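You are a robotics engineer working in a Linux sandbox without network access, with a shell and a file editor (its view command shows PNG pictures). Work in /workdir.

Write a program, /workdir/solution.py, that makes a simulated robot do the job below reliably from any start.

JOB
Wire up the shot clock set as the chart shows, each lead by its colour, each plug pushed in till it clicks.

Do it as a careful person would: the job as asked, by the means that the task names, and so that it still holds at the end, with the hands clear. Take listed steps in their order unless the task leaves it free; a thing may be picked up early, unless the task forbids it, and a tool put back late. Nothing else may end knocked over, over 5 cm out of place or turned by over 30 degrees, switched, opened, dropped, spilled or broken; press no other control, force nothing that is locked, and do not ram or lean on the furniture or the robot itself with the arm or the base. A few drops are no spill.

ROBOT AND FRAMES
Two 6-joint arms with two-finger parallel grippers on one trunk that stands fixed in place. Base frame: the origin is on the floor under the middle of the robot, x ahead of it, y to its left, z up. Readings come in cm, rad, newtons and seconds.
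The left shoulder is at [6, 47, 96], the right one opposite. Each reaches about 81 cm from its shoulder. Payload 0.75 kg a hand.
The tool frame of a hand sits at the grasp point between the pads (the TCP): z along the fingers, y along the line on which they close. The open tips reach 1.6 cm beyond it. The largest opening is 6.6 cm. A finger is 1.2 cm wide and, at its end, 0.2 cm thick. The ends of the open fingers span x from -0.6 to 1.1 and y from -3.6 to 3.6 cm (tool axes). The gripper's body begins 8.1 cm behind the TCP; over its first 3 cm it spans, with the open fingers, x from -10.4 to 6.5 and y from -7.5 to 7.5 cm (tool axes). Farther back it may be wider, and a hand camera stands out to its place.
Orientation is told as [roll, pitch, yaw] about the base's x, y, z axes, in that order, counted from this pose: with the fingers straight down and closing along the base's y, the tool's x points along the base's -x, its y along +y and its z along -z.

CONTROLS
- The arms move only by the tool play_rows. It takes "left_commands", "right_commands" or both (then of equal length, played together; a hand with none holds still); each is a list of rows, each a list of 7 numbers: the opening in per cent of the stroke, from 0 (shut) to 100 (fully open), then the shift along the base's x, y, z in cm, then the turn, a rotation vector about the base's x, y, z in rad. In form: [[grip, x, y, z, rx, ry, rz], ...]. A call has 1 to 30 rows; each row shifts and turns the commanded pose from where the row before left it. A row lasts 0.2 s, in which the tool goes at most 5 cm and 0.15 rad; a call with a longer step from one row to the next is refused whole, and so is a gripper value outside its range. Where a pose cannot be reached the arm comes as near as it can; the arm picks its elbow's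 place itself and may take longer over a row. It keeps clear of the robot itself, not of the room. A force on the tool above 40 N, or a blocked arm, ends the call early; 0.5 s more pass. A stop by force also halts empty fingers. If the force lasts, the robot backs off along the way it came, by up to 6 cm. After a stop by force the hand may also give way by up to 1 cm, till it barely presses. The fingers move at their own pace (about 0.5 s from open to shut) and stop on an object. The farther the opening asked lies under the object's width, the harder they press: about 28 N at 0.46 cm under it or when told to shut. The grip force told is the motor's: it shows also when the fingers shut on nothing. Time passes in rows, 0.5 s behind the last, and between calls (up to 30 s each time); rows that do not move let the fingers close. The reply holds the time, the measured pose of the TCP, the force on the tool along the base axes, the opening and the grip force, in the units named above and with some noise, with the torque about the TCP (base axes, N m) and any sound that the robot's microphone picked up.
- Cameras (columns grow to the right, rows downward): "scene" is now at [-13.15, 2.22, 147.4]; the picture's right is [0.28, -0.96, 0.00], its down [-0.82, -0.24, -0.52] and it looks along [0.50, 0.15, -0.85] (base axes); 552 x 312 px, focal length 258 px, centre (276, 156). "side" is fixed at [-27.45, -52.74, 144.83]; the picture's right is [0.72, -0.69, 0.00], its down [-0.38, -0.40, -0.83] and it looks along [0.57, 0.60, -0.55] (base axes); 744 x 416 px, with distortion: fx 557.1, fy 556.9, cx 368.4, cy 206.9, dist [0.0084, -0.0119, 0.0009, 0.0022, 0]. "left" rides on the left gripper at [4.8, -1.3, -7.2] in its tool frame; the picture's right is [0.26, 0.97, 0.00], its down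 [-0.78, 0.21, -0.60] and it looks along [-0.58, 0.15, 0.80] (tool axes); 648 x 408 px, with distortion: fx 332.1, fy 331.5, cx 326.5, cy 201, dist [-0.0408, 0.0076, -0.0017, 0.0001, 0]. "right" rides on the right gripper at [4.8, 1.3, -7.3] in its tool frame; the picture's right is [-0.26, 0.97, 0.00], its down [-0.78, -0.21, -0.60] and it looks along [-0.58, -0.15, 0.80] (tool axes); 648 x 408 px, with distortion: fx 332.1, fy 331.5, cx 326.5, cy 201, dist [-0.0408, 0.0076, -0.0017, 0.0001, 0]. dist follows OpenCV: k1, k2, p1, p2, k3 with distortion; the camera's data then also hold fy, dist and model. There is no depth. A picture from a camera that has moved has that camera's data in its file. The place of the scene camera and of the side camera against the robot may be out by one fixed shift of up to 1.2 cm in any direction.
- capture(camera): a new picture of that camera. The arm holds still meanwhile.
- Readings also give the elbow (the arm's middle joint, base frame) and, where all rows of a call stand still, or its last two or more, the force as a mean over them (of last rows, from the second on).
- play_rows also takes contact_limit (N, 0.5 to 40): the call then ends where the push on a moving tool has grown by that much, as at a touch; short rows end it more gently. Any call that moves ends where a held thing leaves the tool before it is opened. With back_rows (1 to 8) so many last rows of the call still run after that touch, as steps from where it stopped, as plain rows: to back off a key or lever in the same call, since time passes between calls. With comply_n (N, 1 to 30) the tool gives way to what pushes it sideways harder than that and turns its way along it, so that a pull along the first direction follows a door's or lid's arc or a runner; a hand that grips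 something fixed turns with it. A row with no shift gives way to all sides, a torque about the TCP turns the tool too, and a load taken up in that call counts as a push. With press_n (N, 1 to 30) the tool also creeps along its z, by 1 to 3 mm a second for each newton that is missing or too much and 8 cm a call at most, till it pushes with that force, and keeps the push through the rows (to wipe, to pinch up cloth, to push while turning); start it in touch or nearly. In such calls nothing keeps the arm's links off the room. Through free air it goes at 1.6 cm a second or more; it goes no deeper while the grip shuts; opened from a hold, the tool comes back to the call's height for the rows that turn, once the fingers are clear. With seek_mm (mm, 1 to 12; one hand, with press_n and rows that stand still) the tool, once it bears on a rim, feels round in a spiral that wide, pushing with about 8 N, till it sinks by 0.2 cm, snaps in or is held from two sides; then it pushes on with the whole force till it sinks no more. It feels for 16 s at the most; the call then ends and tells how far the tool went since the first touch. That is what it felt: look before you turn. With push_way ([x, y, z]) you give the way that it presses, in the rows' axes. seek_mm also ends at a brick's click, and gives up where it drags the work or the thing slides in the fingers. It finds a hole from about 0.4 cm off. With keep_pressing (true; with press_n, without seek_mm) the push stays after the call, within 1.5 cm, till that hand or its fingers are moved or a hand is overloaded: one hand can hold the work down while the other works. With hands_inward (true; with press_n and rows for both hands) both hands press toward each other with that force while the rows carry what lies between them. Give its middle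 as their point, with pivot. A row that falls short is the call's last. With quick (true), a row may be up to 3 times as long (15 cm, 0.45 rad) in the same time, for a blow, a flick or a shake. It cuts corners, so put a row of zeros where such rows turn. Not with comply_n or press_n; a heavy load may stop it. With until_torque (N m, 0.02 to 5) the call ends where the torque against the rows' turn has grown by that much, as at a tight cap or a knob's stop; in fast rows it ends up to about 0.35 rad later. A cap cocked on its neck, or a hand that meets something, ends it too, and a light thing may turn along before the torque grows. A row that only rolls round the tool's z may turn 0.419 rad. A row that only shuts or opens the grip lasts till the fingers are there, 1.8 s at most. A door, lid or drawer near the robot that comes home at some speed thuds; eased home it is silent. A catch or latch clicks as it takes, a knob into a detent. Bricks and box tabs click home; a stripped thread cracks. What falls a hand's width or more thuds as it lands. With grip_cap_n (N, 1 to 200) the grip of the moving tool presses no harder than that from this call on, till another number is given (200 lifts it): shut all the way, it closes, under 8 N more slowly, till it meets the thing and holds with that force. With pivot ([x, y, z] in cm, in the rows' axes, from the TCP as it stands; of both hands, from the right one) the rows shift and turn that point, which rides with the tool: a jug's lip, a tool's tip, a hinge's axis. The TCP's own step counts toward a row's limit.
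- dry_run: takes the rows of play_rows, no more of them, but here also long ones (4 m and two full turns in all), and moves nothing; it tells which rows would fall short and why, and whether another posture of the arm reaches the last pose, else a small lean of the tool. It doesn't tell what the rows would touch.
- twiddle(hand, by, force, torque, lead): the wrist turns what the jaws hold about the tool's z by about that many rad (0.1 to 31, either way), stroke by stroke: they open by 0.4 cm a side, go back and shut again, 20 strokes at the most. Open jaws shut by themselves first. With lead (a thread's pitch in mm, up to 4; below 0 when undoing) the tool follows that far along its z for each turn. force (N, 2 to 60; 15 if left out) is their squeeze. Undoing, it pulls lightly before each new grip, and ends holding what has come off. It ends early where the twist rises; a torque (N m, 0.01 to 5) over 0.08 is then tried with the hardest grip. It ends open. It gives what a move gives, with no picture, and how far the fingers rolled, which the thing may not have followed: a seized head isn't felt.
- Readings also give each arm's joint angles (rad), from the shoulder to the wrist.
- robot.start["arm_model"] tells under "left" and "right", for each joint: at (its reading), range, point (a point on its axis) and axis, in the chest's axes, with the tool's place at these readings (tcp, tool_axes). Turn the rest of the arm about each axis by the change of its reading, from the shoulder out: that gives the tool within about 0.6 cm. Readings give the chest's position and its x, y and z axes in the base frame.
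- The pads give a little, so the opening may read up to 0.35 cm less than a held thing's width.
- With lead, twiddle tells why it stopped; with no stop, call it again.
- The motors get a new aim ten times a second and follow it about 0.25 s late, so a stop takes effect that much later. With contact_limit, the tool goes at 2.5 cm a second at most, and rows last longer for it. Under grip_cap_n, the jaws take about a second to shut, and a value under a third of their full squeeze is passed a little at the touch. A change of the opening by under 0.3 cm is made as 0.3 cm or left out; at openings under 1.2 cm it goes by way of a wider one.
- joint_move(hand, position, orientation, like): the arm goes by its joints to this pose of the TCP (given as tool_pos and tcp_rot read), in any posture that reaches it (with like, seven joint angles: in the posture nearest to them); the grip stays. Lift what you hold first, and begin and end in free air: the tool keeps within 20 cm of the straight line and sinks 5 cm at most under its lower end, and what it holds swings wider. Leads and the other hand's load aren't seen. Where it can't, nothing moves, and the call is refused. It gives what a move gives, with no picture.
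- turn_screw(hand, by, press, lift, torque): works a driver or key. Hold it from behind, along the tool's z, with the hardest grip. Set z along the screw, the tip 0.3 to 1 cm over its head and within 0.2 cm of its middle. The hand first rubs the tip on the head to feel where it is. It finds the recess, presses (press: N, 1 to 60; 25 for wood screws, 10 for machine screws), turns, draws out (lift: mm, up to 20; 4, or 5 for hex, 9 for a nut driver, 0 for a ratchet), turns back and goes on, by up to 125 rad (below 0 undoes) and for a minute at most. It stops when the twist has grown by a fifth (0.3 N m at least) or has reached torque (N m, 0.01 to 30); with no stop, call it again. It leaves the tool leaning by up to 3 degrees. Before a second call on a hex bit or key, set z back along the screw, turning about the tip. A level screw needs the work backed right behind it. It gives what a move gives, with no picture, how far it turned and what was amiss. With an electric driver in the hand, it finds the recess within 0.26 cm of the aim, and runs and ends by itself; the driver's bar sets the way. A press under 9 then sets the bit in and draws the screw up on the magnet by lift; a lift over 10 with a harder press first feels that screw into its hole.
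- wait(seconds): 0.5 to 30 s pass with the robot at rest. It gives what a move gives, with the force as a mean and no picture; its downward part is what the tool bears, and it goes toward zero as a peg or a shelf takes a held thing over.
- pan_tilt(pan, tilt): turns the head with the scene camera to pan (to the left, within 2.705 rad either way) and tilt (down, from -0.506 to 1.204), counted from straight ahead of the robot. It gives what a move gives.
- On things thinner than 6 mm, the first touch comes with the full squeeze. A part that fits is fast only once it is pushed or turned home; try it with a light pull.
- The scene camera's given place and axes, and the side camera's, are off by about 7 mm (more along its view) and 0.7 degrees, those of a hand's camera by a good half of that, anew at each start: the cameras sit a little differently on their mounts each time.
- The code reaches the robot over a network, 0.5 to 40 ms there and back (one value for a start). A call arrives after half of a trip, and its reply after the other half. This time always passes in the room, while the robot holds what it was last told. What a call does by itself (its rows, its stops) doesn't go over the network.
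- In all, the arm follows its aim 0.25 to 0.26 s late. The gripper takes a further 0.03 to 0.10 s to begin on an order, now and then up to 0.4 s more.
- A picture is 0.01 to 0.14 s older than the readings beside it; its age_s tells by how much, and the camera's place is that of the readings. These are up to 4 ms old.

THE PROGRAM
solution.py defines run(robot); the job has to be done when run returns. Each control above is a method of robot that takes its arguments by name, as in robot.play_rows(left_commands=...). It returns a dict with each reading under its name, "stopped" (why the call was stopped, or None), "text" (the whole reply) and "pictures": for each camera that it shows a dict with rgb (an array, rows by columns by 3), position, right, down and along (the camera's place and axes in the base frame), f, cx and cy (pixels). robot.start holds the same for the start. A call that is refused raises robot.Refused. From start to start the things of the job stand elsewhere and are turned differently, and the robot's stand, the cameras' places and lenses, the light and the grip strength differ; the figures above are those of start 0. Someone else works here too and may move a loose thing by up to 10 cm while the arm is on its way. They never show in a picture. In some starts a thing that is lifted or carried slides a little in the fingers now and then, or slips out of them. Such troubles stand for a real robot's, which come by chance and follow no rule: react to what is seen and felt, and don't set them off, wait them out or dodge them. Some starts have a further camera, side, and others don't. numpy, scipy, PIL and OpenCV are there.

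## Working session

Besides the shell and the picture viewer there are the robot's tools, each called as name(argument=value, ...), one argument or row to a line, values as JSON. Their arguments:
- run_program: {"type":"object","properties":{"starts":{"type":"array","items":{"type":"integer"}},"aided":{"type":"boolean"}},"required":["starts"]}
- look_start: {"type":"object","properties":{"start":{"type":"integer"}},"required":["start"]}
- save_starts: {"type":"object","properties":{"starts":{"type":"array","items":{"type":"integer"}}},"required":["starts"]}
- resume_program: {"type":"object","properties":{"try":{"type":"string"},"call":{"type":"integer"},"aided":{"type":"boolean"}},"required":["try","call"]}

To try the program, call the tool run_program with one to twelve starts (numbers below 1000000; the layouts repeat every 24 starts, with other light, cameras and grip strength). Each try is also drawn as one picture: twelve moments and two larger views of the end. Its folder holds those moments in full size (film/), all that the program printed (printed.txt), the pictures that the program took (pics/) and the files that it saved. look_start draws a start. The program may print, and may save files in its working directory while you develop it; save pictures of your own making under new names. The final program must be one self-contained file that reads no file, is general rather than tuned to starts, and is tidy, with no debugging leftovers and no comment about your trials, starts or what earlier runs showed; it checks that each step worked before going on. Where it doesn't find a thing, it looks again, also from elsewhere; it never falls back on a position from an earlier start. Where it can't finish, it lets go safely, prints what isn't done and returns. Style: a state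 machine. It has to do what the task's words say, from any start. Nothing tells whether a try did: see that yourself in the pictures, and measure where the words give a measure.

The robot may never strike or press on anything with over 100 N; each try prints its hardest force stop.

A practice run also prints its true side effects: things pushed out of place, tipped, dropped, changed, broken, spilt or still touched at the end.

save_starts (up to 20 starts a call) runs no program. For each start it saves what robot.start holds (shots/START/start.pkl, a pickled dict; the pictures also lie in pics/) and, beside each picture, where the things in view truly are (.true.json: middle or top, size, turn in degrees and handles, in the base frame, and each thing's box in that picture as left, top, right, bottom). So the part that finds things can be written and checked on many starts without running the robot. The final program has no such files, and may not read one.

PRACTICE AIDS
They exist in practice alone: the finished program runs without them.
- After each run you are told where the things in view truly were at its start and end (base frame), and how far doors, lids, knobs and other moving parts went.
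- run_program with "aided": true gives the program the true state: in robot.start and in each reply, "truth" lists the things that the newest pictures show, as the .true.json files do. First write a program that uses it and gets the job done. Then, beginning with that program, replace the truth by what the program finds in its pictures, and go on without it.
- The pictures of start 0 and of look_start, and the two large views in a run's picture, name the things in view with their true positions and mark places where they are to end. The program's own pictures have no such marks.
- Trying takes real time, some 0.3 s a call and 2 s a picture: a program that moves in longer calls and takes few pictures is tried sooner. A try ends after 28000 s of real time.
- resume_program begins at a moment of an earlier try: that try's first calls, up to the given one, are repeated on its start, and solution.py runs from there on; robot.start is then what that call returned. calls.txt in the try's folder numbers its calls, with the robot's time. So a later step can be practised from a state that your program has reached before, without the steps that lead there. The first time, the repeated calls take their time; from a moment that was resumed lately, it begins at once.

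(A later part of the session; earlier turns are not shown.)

resume_program(
  try="runs/009_start3",
  call=156,
  aided=true,
)

```text
start 3: the program ran to its end; ended at 192 s after 36 calls; force stops 0; side effects: clock red lead b is still touched; picture: runs/011_start3/film.png
truly, at the start (base frame, cm): blue lead middle [44.8, 30.7, 73.3]; blue plug middle [39.7, 46.8, 73.8], turned 13.0 degrees; blue plug middle [43.8, 47.7, 73.7], turned 2.0 degrees; red lead middle [34.4, 22.5, 73.4]; red plug middle [30.3, 38.8, 73.7], turned 21.0 degrees; red plug middle [34.2, 39.6, 73.7], turned 24.0 degrees; yellow lead middle [44.3, 20.1, 73.4]; yellow plug middle [41.1, 36.7, 73.7], turned 35.0 degrees; yellow plug middle [45.4, 37.1, 73.7], turned 6.0 degrees; white lead middle [38.3, -26.7, 74.3]; white plug middle [42.3, -11.9, 74.8], turned -2.0 degrees; game horn middle [54.5, 39.3, 79.8], turned -88.0 degrees; shot clock middle [55.2, 23.4, 80.8], turned -88.0 degrees; possession arrow middle [57.1, -23.6, 79.8], turned -88.0 degrees; hand switch board middle [38.4, -23.8, 73.5], turned -92.0 degrees
truly, at the end (base frame, cm): blue lead middle [44.8, 30.7, 73.3]; blue plug middle [39.7, 46.8, 73.8], turned 13.0 degrees; blue plug middle [43.8, 47.7, 73.7], turned 2.0 degrees; red lead middle [34.5, 21.8, 74.2]; red plug middle [30.7, 38.7, 73.7], turned 176.0 degrees; red plug middle [54.8, 27.7, 77.6], turned 63.0 degrees; yellow lead middle [44.3, 20.1, 73.4]; yellow plug middle [41.1, 36.7, 73.7], turned 35.0 degrees; yellow plug middle [45.4, 37.1, 73.7], turned 6.0 degrees; white lead middle [42.9, -21.9, 75.0]; white plug middle [56.7, -9.5, 77.6], turned -83.0 degrees; shot clock middle [60.7, 23.0, 80.8], turned -92.0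 degrees; game horn middle [55.1, 39.4, 79.8], turned -88.0 degrees; shot clock set board middle [56.7, 6.4, 73.5], turned -88.0 degrees; hand switch board middle [38.4, -23.8, 73.5], turned -92.0 degrees; hand switch middle [35.3, -11.7, 75.3], turned -92.0 degrees
```

```bash
cd /workdir && d=$(ls -d runs/* | tail -1); grep -A100 '^#158' $d/log.txt | cut -c1-230
```

```text
#158 (6, (0, 0, 0)) [2.05 0.06 0.01] [ 3.   -0.03 -0.11] [-7.4  0.3  3.3] [0.1, 0.08, 0.12] [([49.1, 27.6, 77.6], 91)] [([55.5, 23.4], -88.0)] 
#159 (6, (2, 0, 0)) [ 2.06  0.1  -0.02] [ 2.9  -0.01  1.05] [-9.3  0.6  4.6] [-0.27, 0.09, -0.11] [([49.1, 27.6, 77.6], 91)] [([55.5, 23.4], -88.0)] 
#160 (6, (4, 0, 0)) [ 2.07  0.17 -0.04] [3.77 0.25 2.1 ] [-10.9   2.6   3.2] [-0.14, -0.03, -0.43] [([49.1, 27.6, 77.6], 91)] [([55.5, 23.4], -88.0)] 
#161 (6, (0, 0, 0)) [ 2.15  0.09 -0.03] [2.95 0.07 0.96] [-4.6 -6.9  8.6] [0.26, 0.29, 0.5] [([49.1, 27.6, 77.6], 91)] [([55.5, 23.4], -88.0)] 
#162 (6, (-2, 0, 0)) [ 2.2   0.03 -0.11] [ 2.43  0.12 -0.41] [-5.7 -6.8  6.1] [0.28, 0.36, 0.59] [([49.2, 27.6, 77.6], 92)] [([55.5, 23.4], -88.0)] 
#163 (6, (-4, 0, 0)) [ 2.23 -0.08 -0.12] [ 1.91  0.22 -1.61] [-3.1 -7.4  3.4] [0.29, 0.24, 0.57] [([49.2, 27.6, 77.6], 92)] [([55.5, 23.4], -88.0)] 
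#164 (6, (0, 0, 0)) [ 2.22  0.04 -0.09] [ 2.89  0.29 -0.56] [-6.8  0.2  0.4] [-0.33, 0.15, -0.11] [([49.2, 27.7, 77.6], 92)] [([55.5, 23.4], -88.0)] 
#165 (6, (0, 2, 0)) [ 2.23  0.06 -0.15] [ 2.81  2.22 -0.13] [-8.4 -0.9  1.9] [-0.11, -0.15, -0.06] [([49.2, 27.6, 77.7], 90)] [([55.5, 23.4], -88.0)] 
#166 (6, (0, 4, 0)) [ 2.24  0.07 -0.25] [ 2.86  4.11 -0.45] [-9.3  0.2 -0.7] [-0.16, -0.32, -0.17] [([49.2, 27.7, 77.7], 88)] [([55.5, 23.4], -88.0)] 
#167 (6, (0, 0, 0)) [ 2.55  0.25 -0.03] [ 2.82 -0.09  0.47] [ 0.1 -7.2  3.7] [0.12, 0.42, 0.31] [([49.4, 27.8, 77.6], 91)] [([55.6, 23.5], -89.0)] 
#168 (6, (0, -2, 0)) [2.57 0.24 0.06] [ 3.16 -1.61  0.57] [-6.8 -3.6  7.3] [0.08, 0.47, 0.38] [([49.5, 27.8, 77.6], 91)] [([55.7, 23.5], -89.0)] 
#169 (6, (0, -4, 0)) [2.76 0.23 0.27] [ 3.33 -3.84 -0.11] [-5.1 -3.1  3.4] [0.13, 0.37, 0.15] [([49.7, 27.8, 77.6], 91)] [([55.8, 23.4], -90.0)] 
#170 (6, (0, 0, 0)) [ 2.81  0.22 -0.02] [ 3.17  0.12 -0.53] [-9.4  1.8  2.6] [-0.13, -0.18, -0.23] [([49.7, 27.8, 77.6], 90)] [([55.8, 23.4], -90.0)] 
#171 (6, (0, 0, 10)) [ 2.84  0.21 -0.11] [12.71  0.5  -0.59] [-9.7  2.3  3.8] [-0.28, -0.05, -0.14] [([49.7, 27.8, 77.6], 90)] [([55.8, 23.4], -90.0)] 
#172 (6, (0, 0, -10)) [ 3.38  0.17 -0.03] [-5.71 -0.75 -1.02] [-1.9 -4.2  2.3] [0.47, 0.17, 0.03] [([50.1, 27.8, 77.6], 91)] [([56.2, 23.4], -90.0)] 
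#173 (6, (0, 0, 10)) [ 3.29  0.18 -0.19] [12.83  0.64 -0.4 ] [-10.7   1.4   3.4] [-0.34, 0.26, -0.01] [([50.1, 27.8, 77.6], 91)] [([56.2, 23.4], -90.0)] 
#174 (6, (0, 0, 0)) [ 3.69  0.04 -0.21] [ 4.04  0.09 -1.27] [ 1.  -8.7  2.4] [0.52, 0.4, -0.02] [([50.5, 27.7, 77.6], 91)] [([56.6, 23.3], -90.0)] 
#175 (8, (0, 0, 0)) [ 3.76  0.09 -0.18] [ 3.99  0.24 -1.29] [-8.4 -1.9  3.9] [0.16, 0.38, -0.01] [([50.6, 27.7, 77.6], 91)] [([56.6, 23.3], -90.0)] 
#176 (8, (2, 0, 0)) [ 3.78  0.15 -0.17] [ 4.36  0.21 -0.28] [-10.9   2.5   3.7] [-0.28, 0.2, -0.44] [([50.6, 27.7, 77.6], 91)] [([56.6, 23.3], -90.0)] 
#177 (8, (4, 0, 0)) [ 3.81  0.22 -0.21] [4.62 0.28 0.44] [-13.7   3.1   3.2] [-0.15, 0.07, -0.72] [([50.6, 27.7, 77.6], 91)] [([56.6, 23.3], -90.0)] 
#178 (8, (0, 0, 0)) [ 4.41  0.25 -0.14] [ 3.58 -0.21 -0.62] [ 0.7 -5.4 -1.1] [0.29, 0.09, -0.11] [([51.2, 27.9, 77.6], 91)] [([57.1, 23.3], -91.0)] 
#179 (8, (-2, 0, 0)) [ 4.48  0.14 -0.16] [ 3.65  0.12 -1.88] [-12.8  -0.4   5.3] [0.22, 0.13, 0.02] [([51.3, 27.9, 77.6], 91)] [([57.2, 23.3], -91.0)] 
#180 (8, (-4, 0, 0)) [ 5.02  0.18 -0.12] [ 3.43 -0.34 -4.21] [-1.2 -4.1 -2.6] [0.16, 0.22, 0.04] [([51.8, 28.1, 77.6], 91)] [([57.5, 23.3], -94.0)] 
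#181 (8, (0, 0, 0)) [ 5.07  0.35 -0.16] [ 4.46  0.07 -2.41] [-15.1   4.    2.8] [-0.2, -0.02, -0.65] [([51.8, 28.1, 77.6], 90)] [([57.5, 23.3], -94.0)] 
#182 (8, (0, 2, 0)) [ 5.09  0.35 -0.36] [ 4.37  2.33 -1.92] [-16.1   3.6   5.1] [-0.19, 0.02, -0.45] [([51.8, 28.1, 77.6], 90)] [([57.6, 23.3], -94.0)] 
#183 (8, (0, 4, 0)) [ 5.1   0.38 -0.54] [ 4.22  4.14 -1.83] [-17.3   5.    5.6] [-0.22, -0.14, -0.54] [([51.9, 28.1, 77.6], 90)] [([57.6, 23.2], -94.0)] 
#184 (8, (0, 0, 0)) [ 5.75  0.34 -0.22] [ 4.43  0.22 -1.96] [ 2.5 -6.7  0.8] [0.19, 0.49, -0.26] [([52.5, 28.1, 77.6], 91)] [([58.2, 23.3], -94.0)] 
#185 (8, (0, -2, 0)) [6.3  0.26 0.09] [ 3.95 -2.06 -1.32] [ 5.2 -7.8 -4.4] [0.12, 0.43, -0.12] [([53.0, 28.0, 77.7], 90)] [([58.8, 23.2], -93.0)] 
#186 (8, (0, -4, 0)) [6.8  0.32 0.24] [ 4.36 -3.79 -1.84] [ 3.1 -5.6 -2.6] [0.19, 0.39, -0.19] [([53.5, 28.1, 77.7], 90)] [([59.3, 23.3], -94.0)] 
#187 (8, (0, 0, 0)) [ 6.83  0.32 -0.14] [ 4.21  0.04 -1.56] [-15.8   3.    3.2] [-0.24, -0.12, -0.58] [([53.5, 28.1, 77.7], 90)] [([59.2, 23.3], -94.0)] 
#188 (8, (0, 0, 10)) [ 6.89  0.32 -0.25] [13.36  0.89 -1.91] [-12.2   2.3   4.2] [-0.46, -0.02, -0.44] [([53.6, 28.1, 77.7], 89)] [([59.3, 23.3], -94.0)] 
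#189 (8, (0, 0, -10)) [ 7.58  0.07 -0.17] [-5.06 -1.07 -2.31] [ 4.2 -7.  -1.6] [0.42, 0.44, -0.46] [([54.2, 27.9, 77.6], 91)] [([60.0, 23.1], -93.0)] 
#190 (8, (0, 0, 10)) [ 7.6   0.09 -0.24] [13.46  0.48 -1.85] [-11.8   2.9   3. ] [-0.36, 0.07, -0.39] [([54.3, 27.9, 77.7], 90)] [([60.0, 23.1], -93.0)] 
#191 (8, (0, 0, 0)) [ 8.18 -0.15 -0.28] [ 3.84 -0.19 -1.64] [  6.8 -10.1  -0.9] [0.25, 0.41, -0.07] [([54.8, 27.7, 77.6], 91)] [([60.7, 23.0], -92.0)] 
```

```bash
cd /workdir && ls -la . src dev && ls runs 2>/dev/null; ls; wc -l src/*.py dev/*.py
```

```text
.:
total 80
drwxr-xr-x  9 agent agent  4096 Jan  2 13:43 .
drwxr-xr-x 22 root  root   4096 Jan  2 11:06 ..
drwxr-xr-x  2 agent agent  4096 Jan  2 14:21 __pycache__
drwxr-xr-x  2 agent agent  4096 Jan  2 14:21 dev
drwxr-xr-x  2 agent agent  4096 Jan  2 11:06 pics
drwxr-xr-x 18 agent agent  4096 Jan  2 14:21 runs
drwxr-xr-x 42 agent agent  4096 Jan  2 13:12 shots
-rw-r--r--  1 agent agent 42139 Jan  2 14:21 solution.py
drwxr-xr-x  2 agent agent  4096 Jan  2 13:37 src
drwxr-xr-x  3 agent agent  4096 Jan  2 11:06 start0

dev:
total 218368
drwxr-xr-x 2 agent agent      4096 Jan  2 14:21 .
drwxr-xr-x 9 agent agent      4096 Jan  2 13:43 ..
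-rw-r--r-- 1 agent agent   3313217 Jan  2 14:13 a.png
-rw-r--r-- 1 agent agent    681697 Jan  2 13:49 a1.png
-rw-r--r-- 1 agent agent    603280 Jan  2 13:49 a2.png
-rw-r--r-- 1 agent agent   3196082 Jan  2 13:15 b.png
-rw-r--r-- 1 agent agent 120723800 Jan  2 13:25 ba.pkl
-rw-r--r-- 1 agent agent      2369 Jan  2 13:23 ba.py
-rw-r--r-- 1 agent agent      1342 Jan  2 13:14 base.py
-rwxr-xr-x 1 agent agent        95 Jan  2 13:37 build.sh
-rw-r--r-- 1 agent agent      1558 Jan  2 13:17 cam.py
-rw-r--r-- 1 agent agent       630 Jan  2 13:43 crop.py
-rw-r--r-- 1 agent agent      2121 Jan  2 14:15 debug.py
-rw-r--r-- 1 agent agent      2698 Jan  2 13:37 exp1.py
-rw-r--r-- 1 agent agent      1139 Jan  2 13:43 exp2.py
-rw-r--r-- 1 agent agent      3929 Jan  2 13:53 exp3.py
-rw-r--r-- 1 agent agent      4319 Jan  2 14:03 exp4.py
-rw-r--r-- 1 agent agent       733 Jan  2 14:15 exp5.py
-rw-r--r-- 1 agent agent      4390 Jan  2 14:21 exp6a.py
-rw-r--r-- 1 agent agent       987 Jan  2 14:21 exp6b.py
-rw-r--r-- 1 agent agent      6879 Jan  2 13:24 face.py
-rw-r--r-- 1 agent agent      3448 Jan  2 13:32 fing.py
-rw-r--r-- 1 agent agent       597 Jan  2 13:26 fr.py
-rw-r--r-- 1 agent agent      1003 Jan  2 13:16 geo.py
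-rw-r--r-- 1 agent agent       938 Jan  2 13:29 grip.py
-rw-r--r-- 1 agent agent       977 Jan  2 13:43 j1.py
-rw-r--r-- 1 agent agent      1304 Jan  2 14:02 j2.py
-rw-r--r-- 1 agent agent       775 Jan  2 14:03 j3.py
-rw-r--r-- 1 agent agent      2185 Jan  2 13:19 kin.py
-rw-r--r-- 1 agent agent      1624 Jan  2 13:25 km.py
-rw-r--r-- 1 agent agent      1015 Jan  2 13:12 m.py
-rw-r--r-- 1 agent agent       742 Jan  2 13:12 m2.py
-rw-r--r-- 1 agent agent       623 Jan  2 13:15 mont.py
-rw-r--r-- 1 agent agent       378 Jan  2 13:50 p1.py
-rw-r--r-- 1 agent agent      1443 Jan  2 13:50 p2.py
-rw-r--r-- 1 agent agent       945 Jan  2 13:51 p3.py
-rw-r--r-- 1 agent agent      2007 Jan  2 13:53 replay.py
-rw-r--r-- 1 agent agent    187482 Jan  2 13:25 res.pkl
-rw-r--r-- 1 agent agent   2677405 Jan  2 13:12 scene0.png
-rw-r--r-- 1 agent agent   2741751 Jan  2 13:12 scene1.png
-rw-r--r-- 1 agent agent   2669898 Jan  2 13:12 scene2.png
-rw-r--r-- 1 agent agent   2740224 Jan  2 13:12 scene3.png
-rw-r--r-- 1 agent agent      1107 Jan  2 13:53 show.py
-rw-r--r-- 1 agent agent   2866700 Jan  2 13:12 side0.png
-rw-r--r-- 1 agent agent   2927349 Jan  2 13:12 side1.png
-rw-r--r-- 1 agent agent   2947275 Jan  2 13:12 side2.png
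-rw-r--r-- 1 agent agent   2959468 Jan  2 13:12 side3.png
-rw-r--r-- 1 agent agent       599 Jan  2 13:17 t1.py
-rw-r--r-- 1 agent agent       564 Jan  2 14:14 tr2.py
-rw-r--r-- 1 agent agent       530 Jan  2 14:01 truth.py
-rw-r--r-- 1 agent agent  72191921 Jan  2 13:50 v006.pkl

src:
total 48
drwxr-xr-x 2 agent agent  4096 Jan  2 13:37 .
drwxr-xr-x 9 agent agent  4096 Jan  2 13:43 ..
-rw-r--r-- 1 agent agent  3806 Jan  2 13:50 10_geometry.py
-rw-r--r-- 1 agent agent  6566 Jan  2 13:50 20_camera.py
-rw-r--r-- 1 agent agent 11166 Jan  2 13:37 30_face.py
-rw-r--r-- 1 agent agent  6428 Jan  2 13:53 40_plug.py
-rw-r--r-- 1 agent agent  6675 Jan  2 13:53 50_arm.py
003_start3
004_start1
004_start10
004_start16
004_start3
004_start7
005_start29
005_start3
005_start32
005_start37
006_start3
007_start3
008_start3
009_start3
010_start3
011_start3
__pycache__
dev
pics
runs
shots
solution.py
src
start0
  116 src/10_geometry.py
  126 src/20_camera.py
  211 src/30_face.py
  123 src/40_plug.py
  141 src/50_arm.py
   47 dev/ba.py
   22 dev/base.py
   27 dev/cam.py
   12 dev/crop.py
   43 dev/debug.py
   32 dev/exp1.py
   19 dev/exp2.py
   56 dev/exp3.py
   61 dev/exp4.py
   13 dev/exp5.py
   62 dev/exp6a.py
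   17 dev/exp6b.py
  106 dev/face.py
   56 dev/fing.py
   11 dev/fr.py
   19 dev/geo.py
   15 dev/grip.py
   15 dev/j1.py
   20 dev/j2.py
   10 dev/j3.py
   43 dev/kin.py
   28 dev/km.py
   16 dev/m.py
   17 dev/m2.py
   12 dev/mont.py
    9 dev/p1.py
   20 dev/p2.py
   17 dev/p3.py
   34 dev/replay.py
   18 dev/show.py
   12 dev/t1.py
    8 dev/tr2.py
   10 dev/truth.py
 1624 total
```

```bash
cd /workdir && cat src/10_geometry.py src/20_camera.py
```

```text
"""Wires up the shot clock set: seven plugs, each into the socket that the chart gives it.

The hand cameras do all fine work. The printed labels on the set calibrate both arms as they go,
and a model of the plug is fitted to the pictures, on the table and in the fingers.
Lengths are in cm, poses are 4 x 4 matrices, and angles are in rad unless they say degrees.
"""
from dataclasses import dataclass

import cv2
import numpy as np
from scipy.optimize import least_squares
from scipy.spatial.transform import Rotation

# ---------------------------------------------------------------------------- the set and its chart
# The set's frame: x = 0 is the front of the devices and x goes into them, y runs to the left from
# the middle of their board, z is the height over the floor.

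TABLE_Z = 73.0
BOARD_Z = 74.0
SOCKET_Z = 77.6
LABEL_Z = 75.815
SOCKETS = {  # name: (y, label, width of the label)
    "horn INPUT": (33.0, "INPUT", 3.89),
    "clock HORN": (21.5, "HORN", 3.93),
    "clock INPUT": (12.5, "INPUT", 3.89),
    "console ARROW": (2.5, "ARROW", 3.89),
    "console DATA": (-3.5, "DATA", 3.72),
    "console CLOCK": (-9.5, "CLOCK", 3.915),
    "console SWITCH": (-15.5, "SWITCH", 3.88),
    "arrow INPUT": (-30.0, "INPUT", 3.89),
}
DEVICES = {  # name: (low corner, high corner)
    "horn": ((0, 27.5, TABLE_Z), (9, 38.5, 85.5)),
    "clock": ((0, 9, TABLE_Z), (9, 25, 87.5)),
    "console": ((0, -19, TABLE_Z), (9.5, 6, 81)),
    "arrow": ((0, -38, TABLE_Z), (9, -22, 85.5)),
    "board": ((-1.2, -40, TABLE_Z), (10.8, 40, BOARD_Z)),
}

# A plug's frame: x runs toward the tip, from the shoulder where the pin leaves the barrel.
# Each part is a list of (x, radius).
PIN = [(0.0, 0.3175), (2.85, 0.3175), (3.0, 0.18)]
BARREL = [(0.0, 0.757), (-2.75, 0.757), (-3.0, 0.54)]
BOOT = [(-3.0, 0.42), (-4.0, 0.29)]
PIN_LENGTH = PIN[-1][0]
PLUG_RADIUS = 0.7


# ---------------------------------------------------------------------------- poses

def turn(vector):
    return cv2.Rodrigues(np.asarray(vector, float))[0]


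def turn_vector(matrix):
    return Rotation.from_matrix(matrix).as_rotvec()


def pose(position=(0, 0, 0), axes=np.eye(3)):
    result = np.eye(4)
    result[:3, :3], result[:3, 3] = axes, position
    return result


def apply(frame, points):
    return np.asarray(points, float) @ frame[:3, :3].T + frame[:3, 3]


def inverse(frame):
    return pose(-frame[:3, :3].T @ frame[:3, 3], frame[:3, :3].T)


def nudged(frame, step):
    """The frame shifted by step[:3] and turned about its own origin by step[3:]."""
    return pose(frame[:3, 3] + step[:3], turn(step[3:]) @ frame[:3, :3])


def shifted(frame, shift):
    return pose(frame[:3, 3] + shift, frame[:3, :3])


def difference(goal, frame):
    """The step for which nudged(frame, step) is the goal."""
    return np.r_[goal[:3, 3] - frame[:3, 3], turn_vector(goal[:3, :3] @ frame[:3, :3].T)]


def heading(yaw, pitch=0.0, roll=0.0):
    """Axes from degrees; a positive pitch lowers x."""
    return Rotation.from_euler("xyz", [roll, pitch, yaw], degrees=True).as_matrix()


def yaw_of(frame):
    return float(np.degrees(np.arctan2(frame[1, 0], frame[0, 0])))


def unit(vectors):
    return vectors / (np.linalg.norm(vectors, axis=-1, keepdims=True) + 1e-12)


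def cross_matrix(v):
    return np.array([[0, -v[2], v[1]], [v[2], 0, -v[0]], [-v[1], v[0], 0]])


def soften(errors, knee=2.0):
    """Residuals whose squares grow only slowly past the knee, so that outliers count for little."""
    return np.sign(errors) * knee * np.sqrt(np.log1p((errors / knee) ** 2))


FINGERS_DOWN = np.diag([-1.0, 1.0, -1.0])


def hand_axes(yaw, tilt, roll=0.0):
    """The tool's axes for a camera that looks toward yaw, with the fingertips tilted that way."""
    return heading(yaw, 0, roll) @ heading(0, -tilt) @ FINGERS_DOWN


# ---------------------------------------------------------------------------- pictures

class View:
    """A picture with its lens and the pose of its camera."""

    def __init__(self, picture):
        self.rgb = np.asarray(picture["rgb"], np.float32)
        axes = np.array([picture["right"], picture["down"], picture["along"]], float).T
        self.pose = pose(picture["position"], Rotation.from_matrix(axes).as_matrix())
        self.focal = np.array([picture["f"], picture.get("fy", picture["f"])], float)
        self.centre = np.array([picture["cx"], picture["cy"]], float)
        self.dist = np.array(picture.get("dist", np.zeros(5)), float)
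        self.size = np.array(self.rgb.shape[1::-1])

    def project(self, points, camera=None):
        """Pixels of points; camera is the camera's pose in the frame of the points."""
        camera = self.pose if camera is None else camera
        local = (np.asarray(points, float) - camera[:3, 3]) @ camera[:3, :3]
        depth = np.maximum(local[..., 2], 0.05)
        x, y = local[..., 0] / depth, local[..., 1] / depth
        k1, k2, p1, p2, k3 = self.dist
        r2 = np.minimum(x * x + y * y, 3.0)
        gain = 1 + r2 * (k1 + r2 * (k2 + r2 * k3))
        bent = np.stack([x * gain + 2 * p1 * x * y + p2 * (r2 + 2 * x * x),
                         y * gain + 2 * p2 * x * y + p1 * (r2 + 2 * y * y)], -1)
        return bent * self.focal + self.centre

    def rays(self, pixels, camera=None):
        camera = self.pose if camera is None else camera
        lens = np.array([[self.focal[0], 0, self.centre[0]], [0, self.focal[1], self.centre[1]], [0, 0, 1]])
        flat = cv2.undistortPoints(np.asarray(pixels, float).reshape(-1, 1, 2), lens, self.dist)[:, 0]
        return np.c_[flat, np.ones(len(flat))] @ camera[:3, :3].T

    def at_height(self, pixels, z):
        """Where the pixels' rays meet the level z; far away for rays that do not."""
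        rays, eye = self.rays(pixels), self.pose[:3, 3]
        return eye + rays * ((z - eye[2]) / np.minimum(rays[:, 2], -1e-3))[:, None]

    def holds(self, pixels, margin=2):
        return np.all((pixels >= margin) & (pixels <= self.size - 1 - margin), axis=-1)

    def outline(self, solids, camera=None, grow=0):
        """A mask of the convex solids, each given by its corners."""
        camera = self.pose if camera is None else camera
        mask = np.zeros(self.rgb.shape[:2], np.uint8)
        for corners in solids:
            corners = np.asarray(corners, float)
            depth = (corners - camera[:3, 3]) @ camera[:3, 2] - 1.0
            cuts = [a + (b - a) * da / (da - db) for a, da in zip(corners, depth) if da > 0
                    for b, db in zip(corners, depth) if db <= 0]
            ahead = np.array([*corners[depth > 0], *cuts])
            if len(ahead) >= 3:
                hull = cv2.convexHull(self.project(ahead, camera).round().astype(np.int32))
                cv2.fillConvexPoly(mask, hull, 1)
        return cv2.dilate(mask, np.ones((2 * grow + 1,) * 2, np.uint8)) > 0


def sample(image, pixels):
    """The image's values at a table of pixels."""
    return cv2.remap(image, pixels.astype(np.float32), None, cv2.INTER_LINEAR, borderMode=cv2.BORDER_REPLICATE)


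def box_corners(low, high):
    return np.array([(x, y, z) for x in (low[0], high[0]) for y in (low[1], high[1]) for z in (low[2], high[2])], float)


def summit(before, top, after):
    """How far a parabola's summit lies from the middle one of three values."""
    return 0.5 * (before - after) / np.minimum(before - 2 * top + after, -1e-9)


def find_edges(image, pixels, normals, reach, least):
    """The steepest fall (in colour: change) along each normal, within reach: its pixel, and whether there is one."""
    steps = np.arange(-reach - 1.0, reach + 1.1, 0.5)
    profiles = sample(image, pixels[:, None] + steps[:, None] * normals[:, None])
    falls, steps = profiles[:, :-4] - profiles[:, 4:], steps[2:-2]
    if falls.ndim == 3:
        falls = np.linalg.norm(falls, axis=2)
    best = np.argmax(falls * (1 - 0.3 * (steps / reach) ** 2), axis=1)
    inner, rows = best.clip(1, len(steps) - 2), np.arange(len(best))
    fine = summit(falls[rows, inner - 1], falls[rows, inner], falls[rows, inner + 1]).clip(-1, 1)
    found = (best == inner) & (falls[rows, inner] > least)
    return pixels + (steps[inner] + 0.5 * fine)[:, None] * normals, found


# ---------------------------------------------------------------------------- the fingers in the picture

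# Edges of one finger that show against the table, as (from, to, samples); y counts from the pad.
FINGER_EDGES = [((-1.80, 0.438, -3.0), (-0.195, 0.0, 1.6), 14),
                ((-0.195, 0.0, 1.6), (0.805, 0.0, 1.6), 6),
                ((0.805, 0.17, 1.6), (1.53, 1.734, -2.0), 14)]
FINGERTIP = np.array([0.305, 0.0, 1.6])
FINGER_SOLID = np.array([(-0.195, 0, 1.6), (0.805, 0, 1.6), (-0.195, 0.17, 1.6), (0.805, 0.17, 1.6),
                         (-2.7, 0.65, -5.5), (2.35, 0.6, -4.3), (-2.4, 2.6, -4.5), (2.1, 2.6, -3.8),
                         (2.75, 0.65, -5.3), (2.75, 2.7, -5.3)])


def finger_solids(opening):
    return [(FINGER_SOLID + (0, opening / 2, 0)) * (1, side, 1) for side in (-1, 1)]


def fit_mount(views, opening, nominal):
    """The hand camera's pose in the tool frame, from the open fingers' outline, or None."""
    points, along = [], []
    for side in (-1, 1):
        for start, end, count in FINGER_EDGES:
            line = (np.linspace(start, end, count + 2)[1:-1] + (0, opening / 2, 0)) * (1, side, 1)
            points += list(line)
            along += [side * (line[1] - line[0])] * count
    points, along = np.array(points), np.array(along)
    shades = [-np.minimum(cv2.GaussianBlur(view.rgb.mean(2), (0, 0), 0.8), 150) for view in views]
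    project, step = views[0].project, np.zeros(6)
    for reach in (36, 24, 12, 6, 4):
        pixels = project(points, nudged(nominal, step))
        normals = unit(project(points + 0.1 * along, nudged(nominal, step)) - pixels)[:, ::-1] * (1, -1)
        edges = [find_edges(shade, pixels, normals, reach, 15) for shade in shades]

        def misses(trial):
            seen = project(points, nudged(nominal, trial))
            return np.concatenate([((seen - edge) * normals).sum(1)[found] for edge, found in edges])

        spread = np.repeat([0.3, 0.004], 3)
        step = least_squares(lambda trial: np.r_[soften(misses(trial) * 10 / reach, 1.0), trial / spread], step).x
    return nudged(nominal, step) if np.sum(np.abs(misses(step)) < 1) > 0.6 * len(points) else None
```

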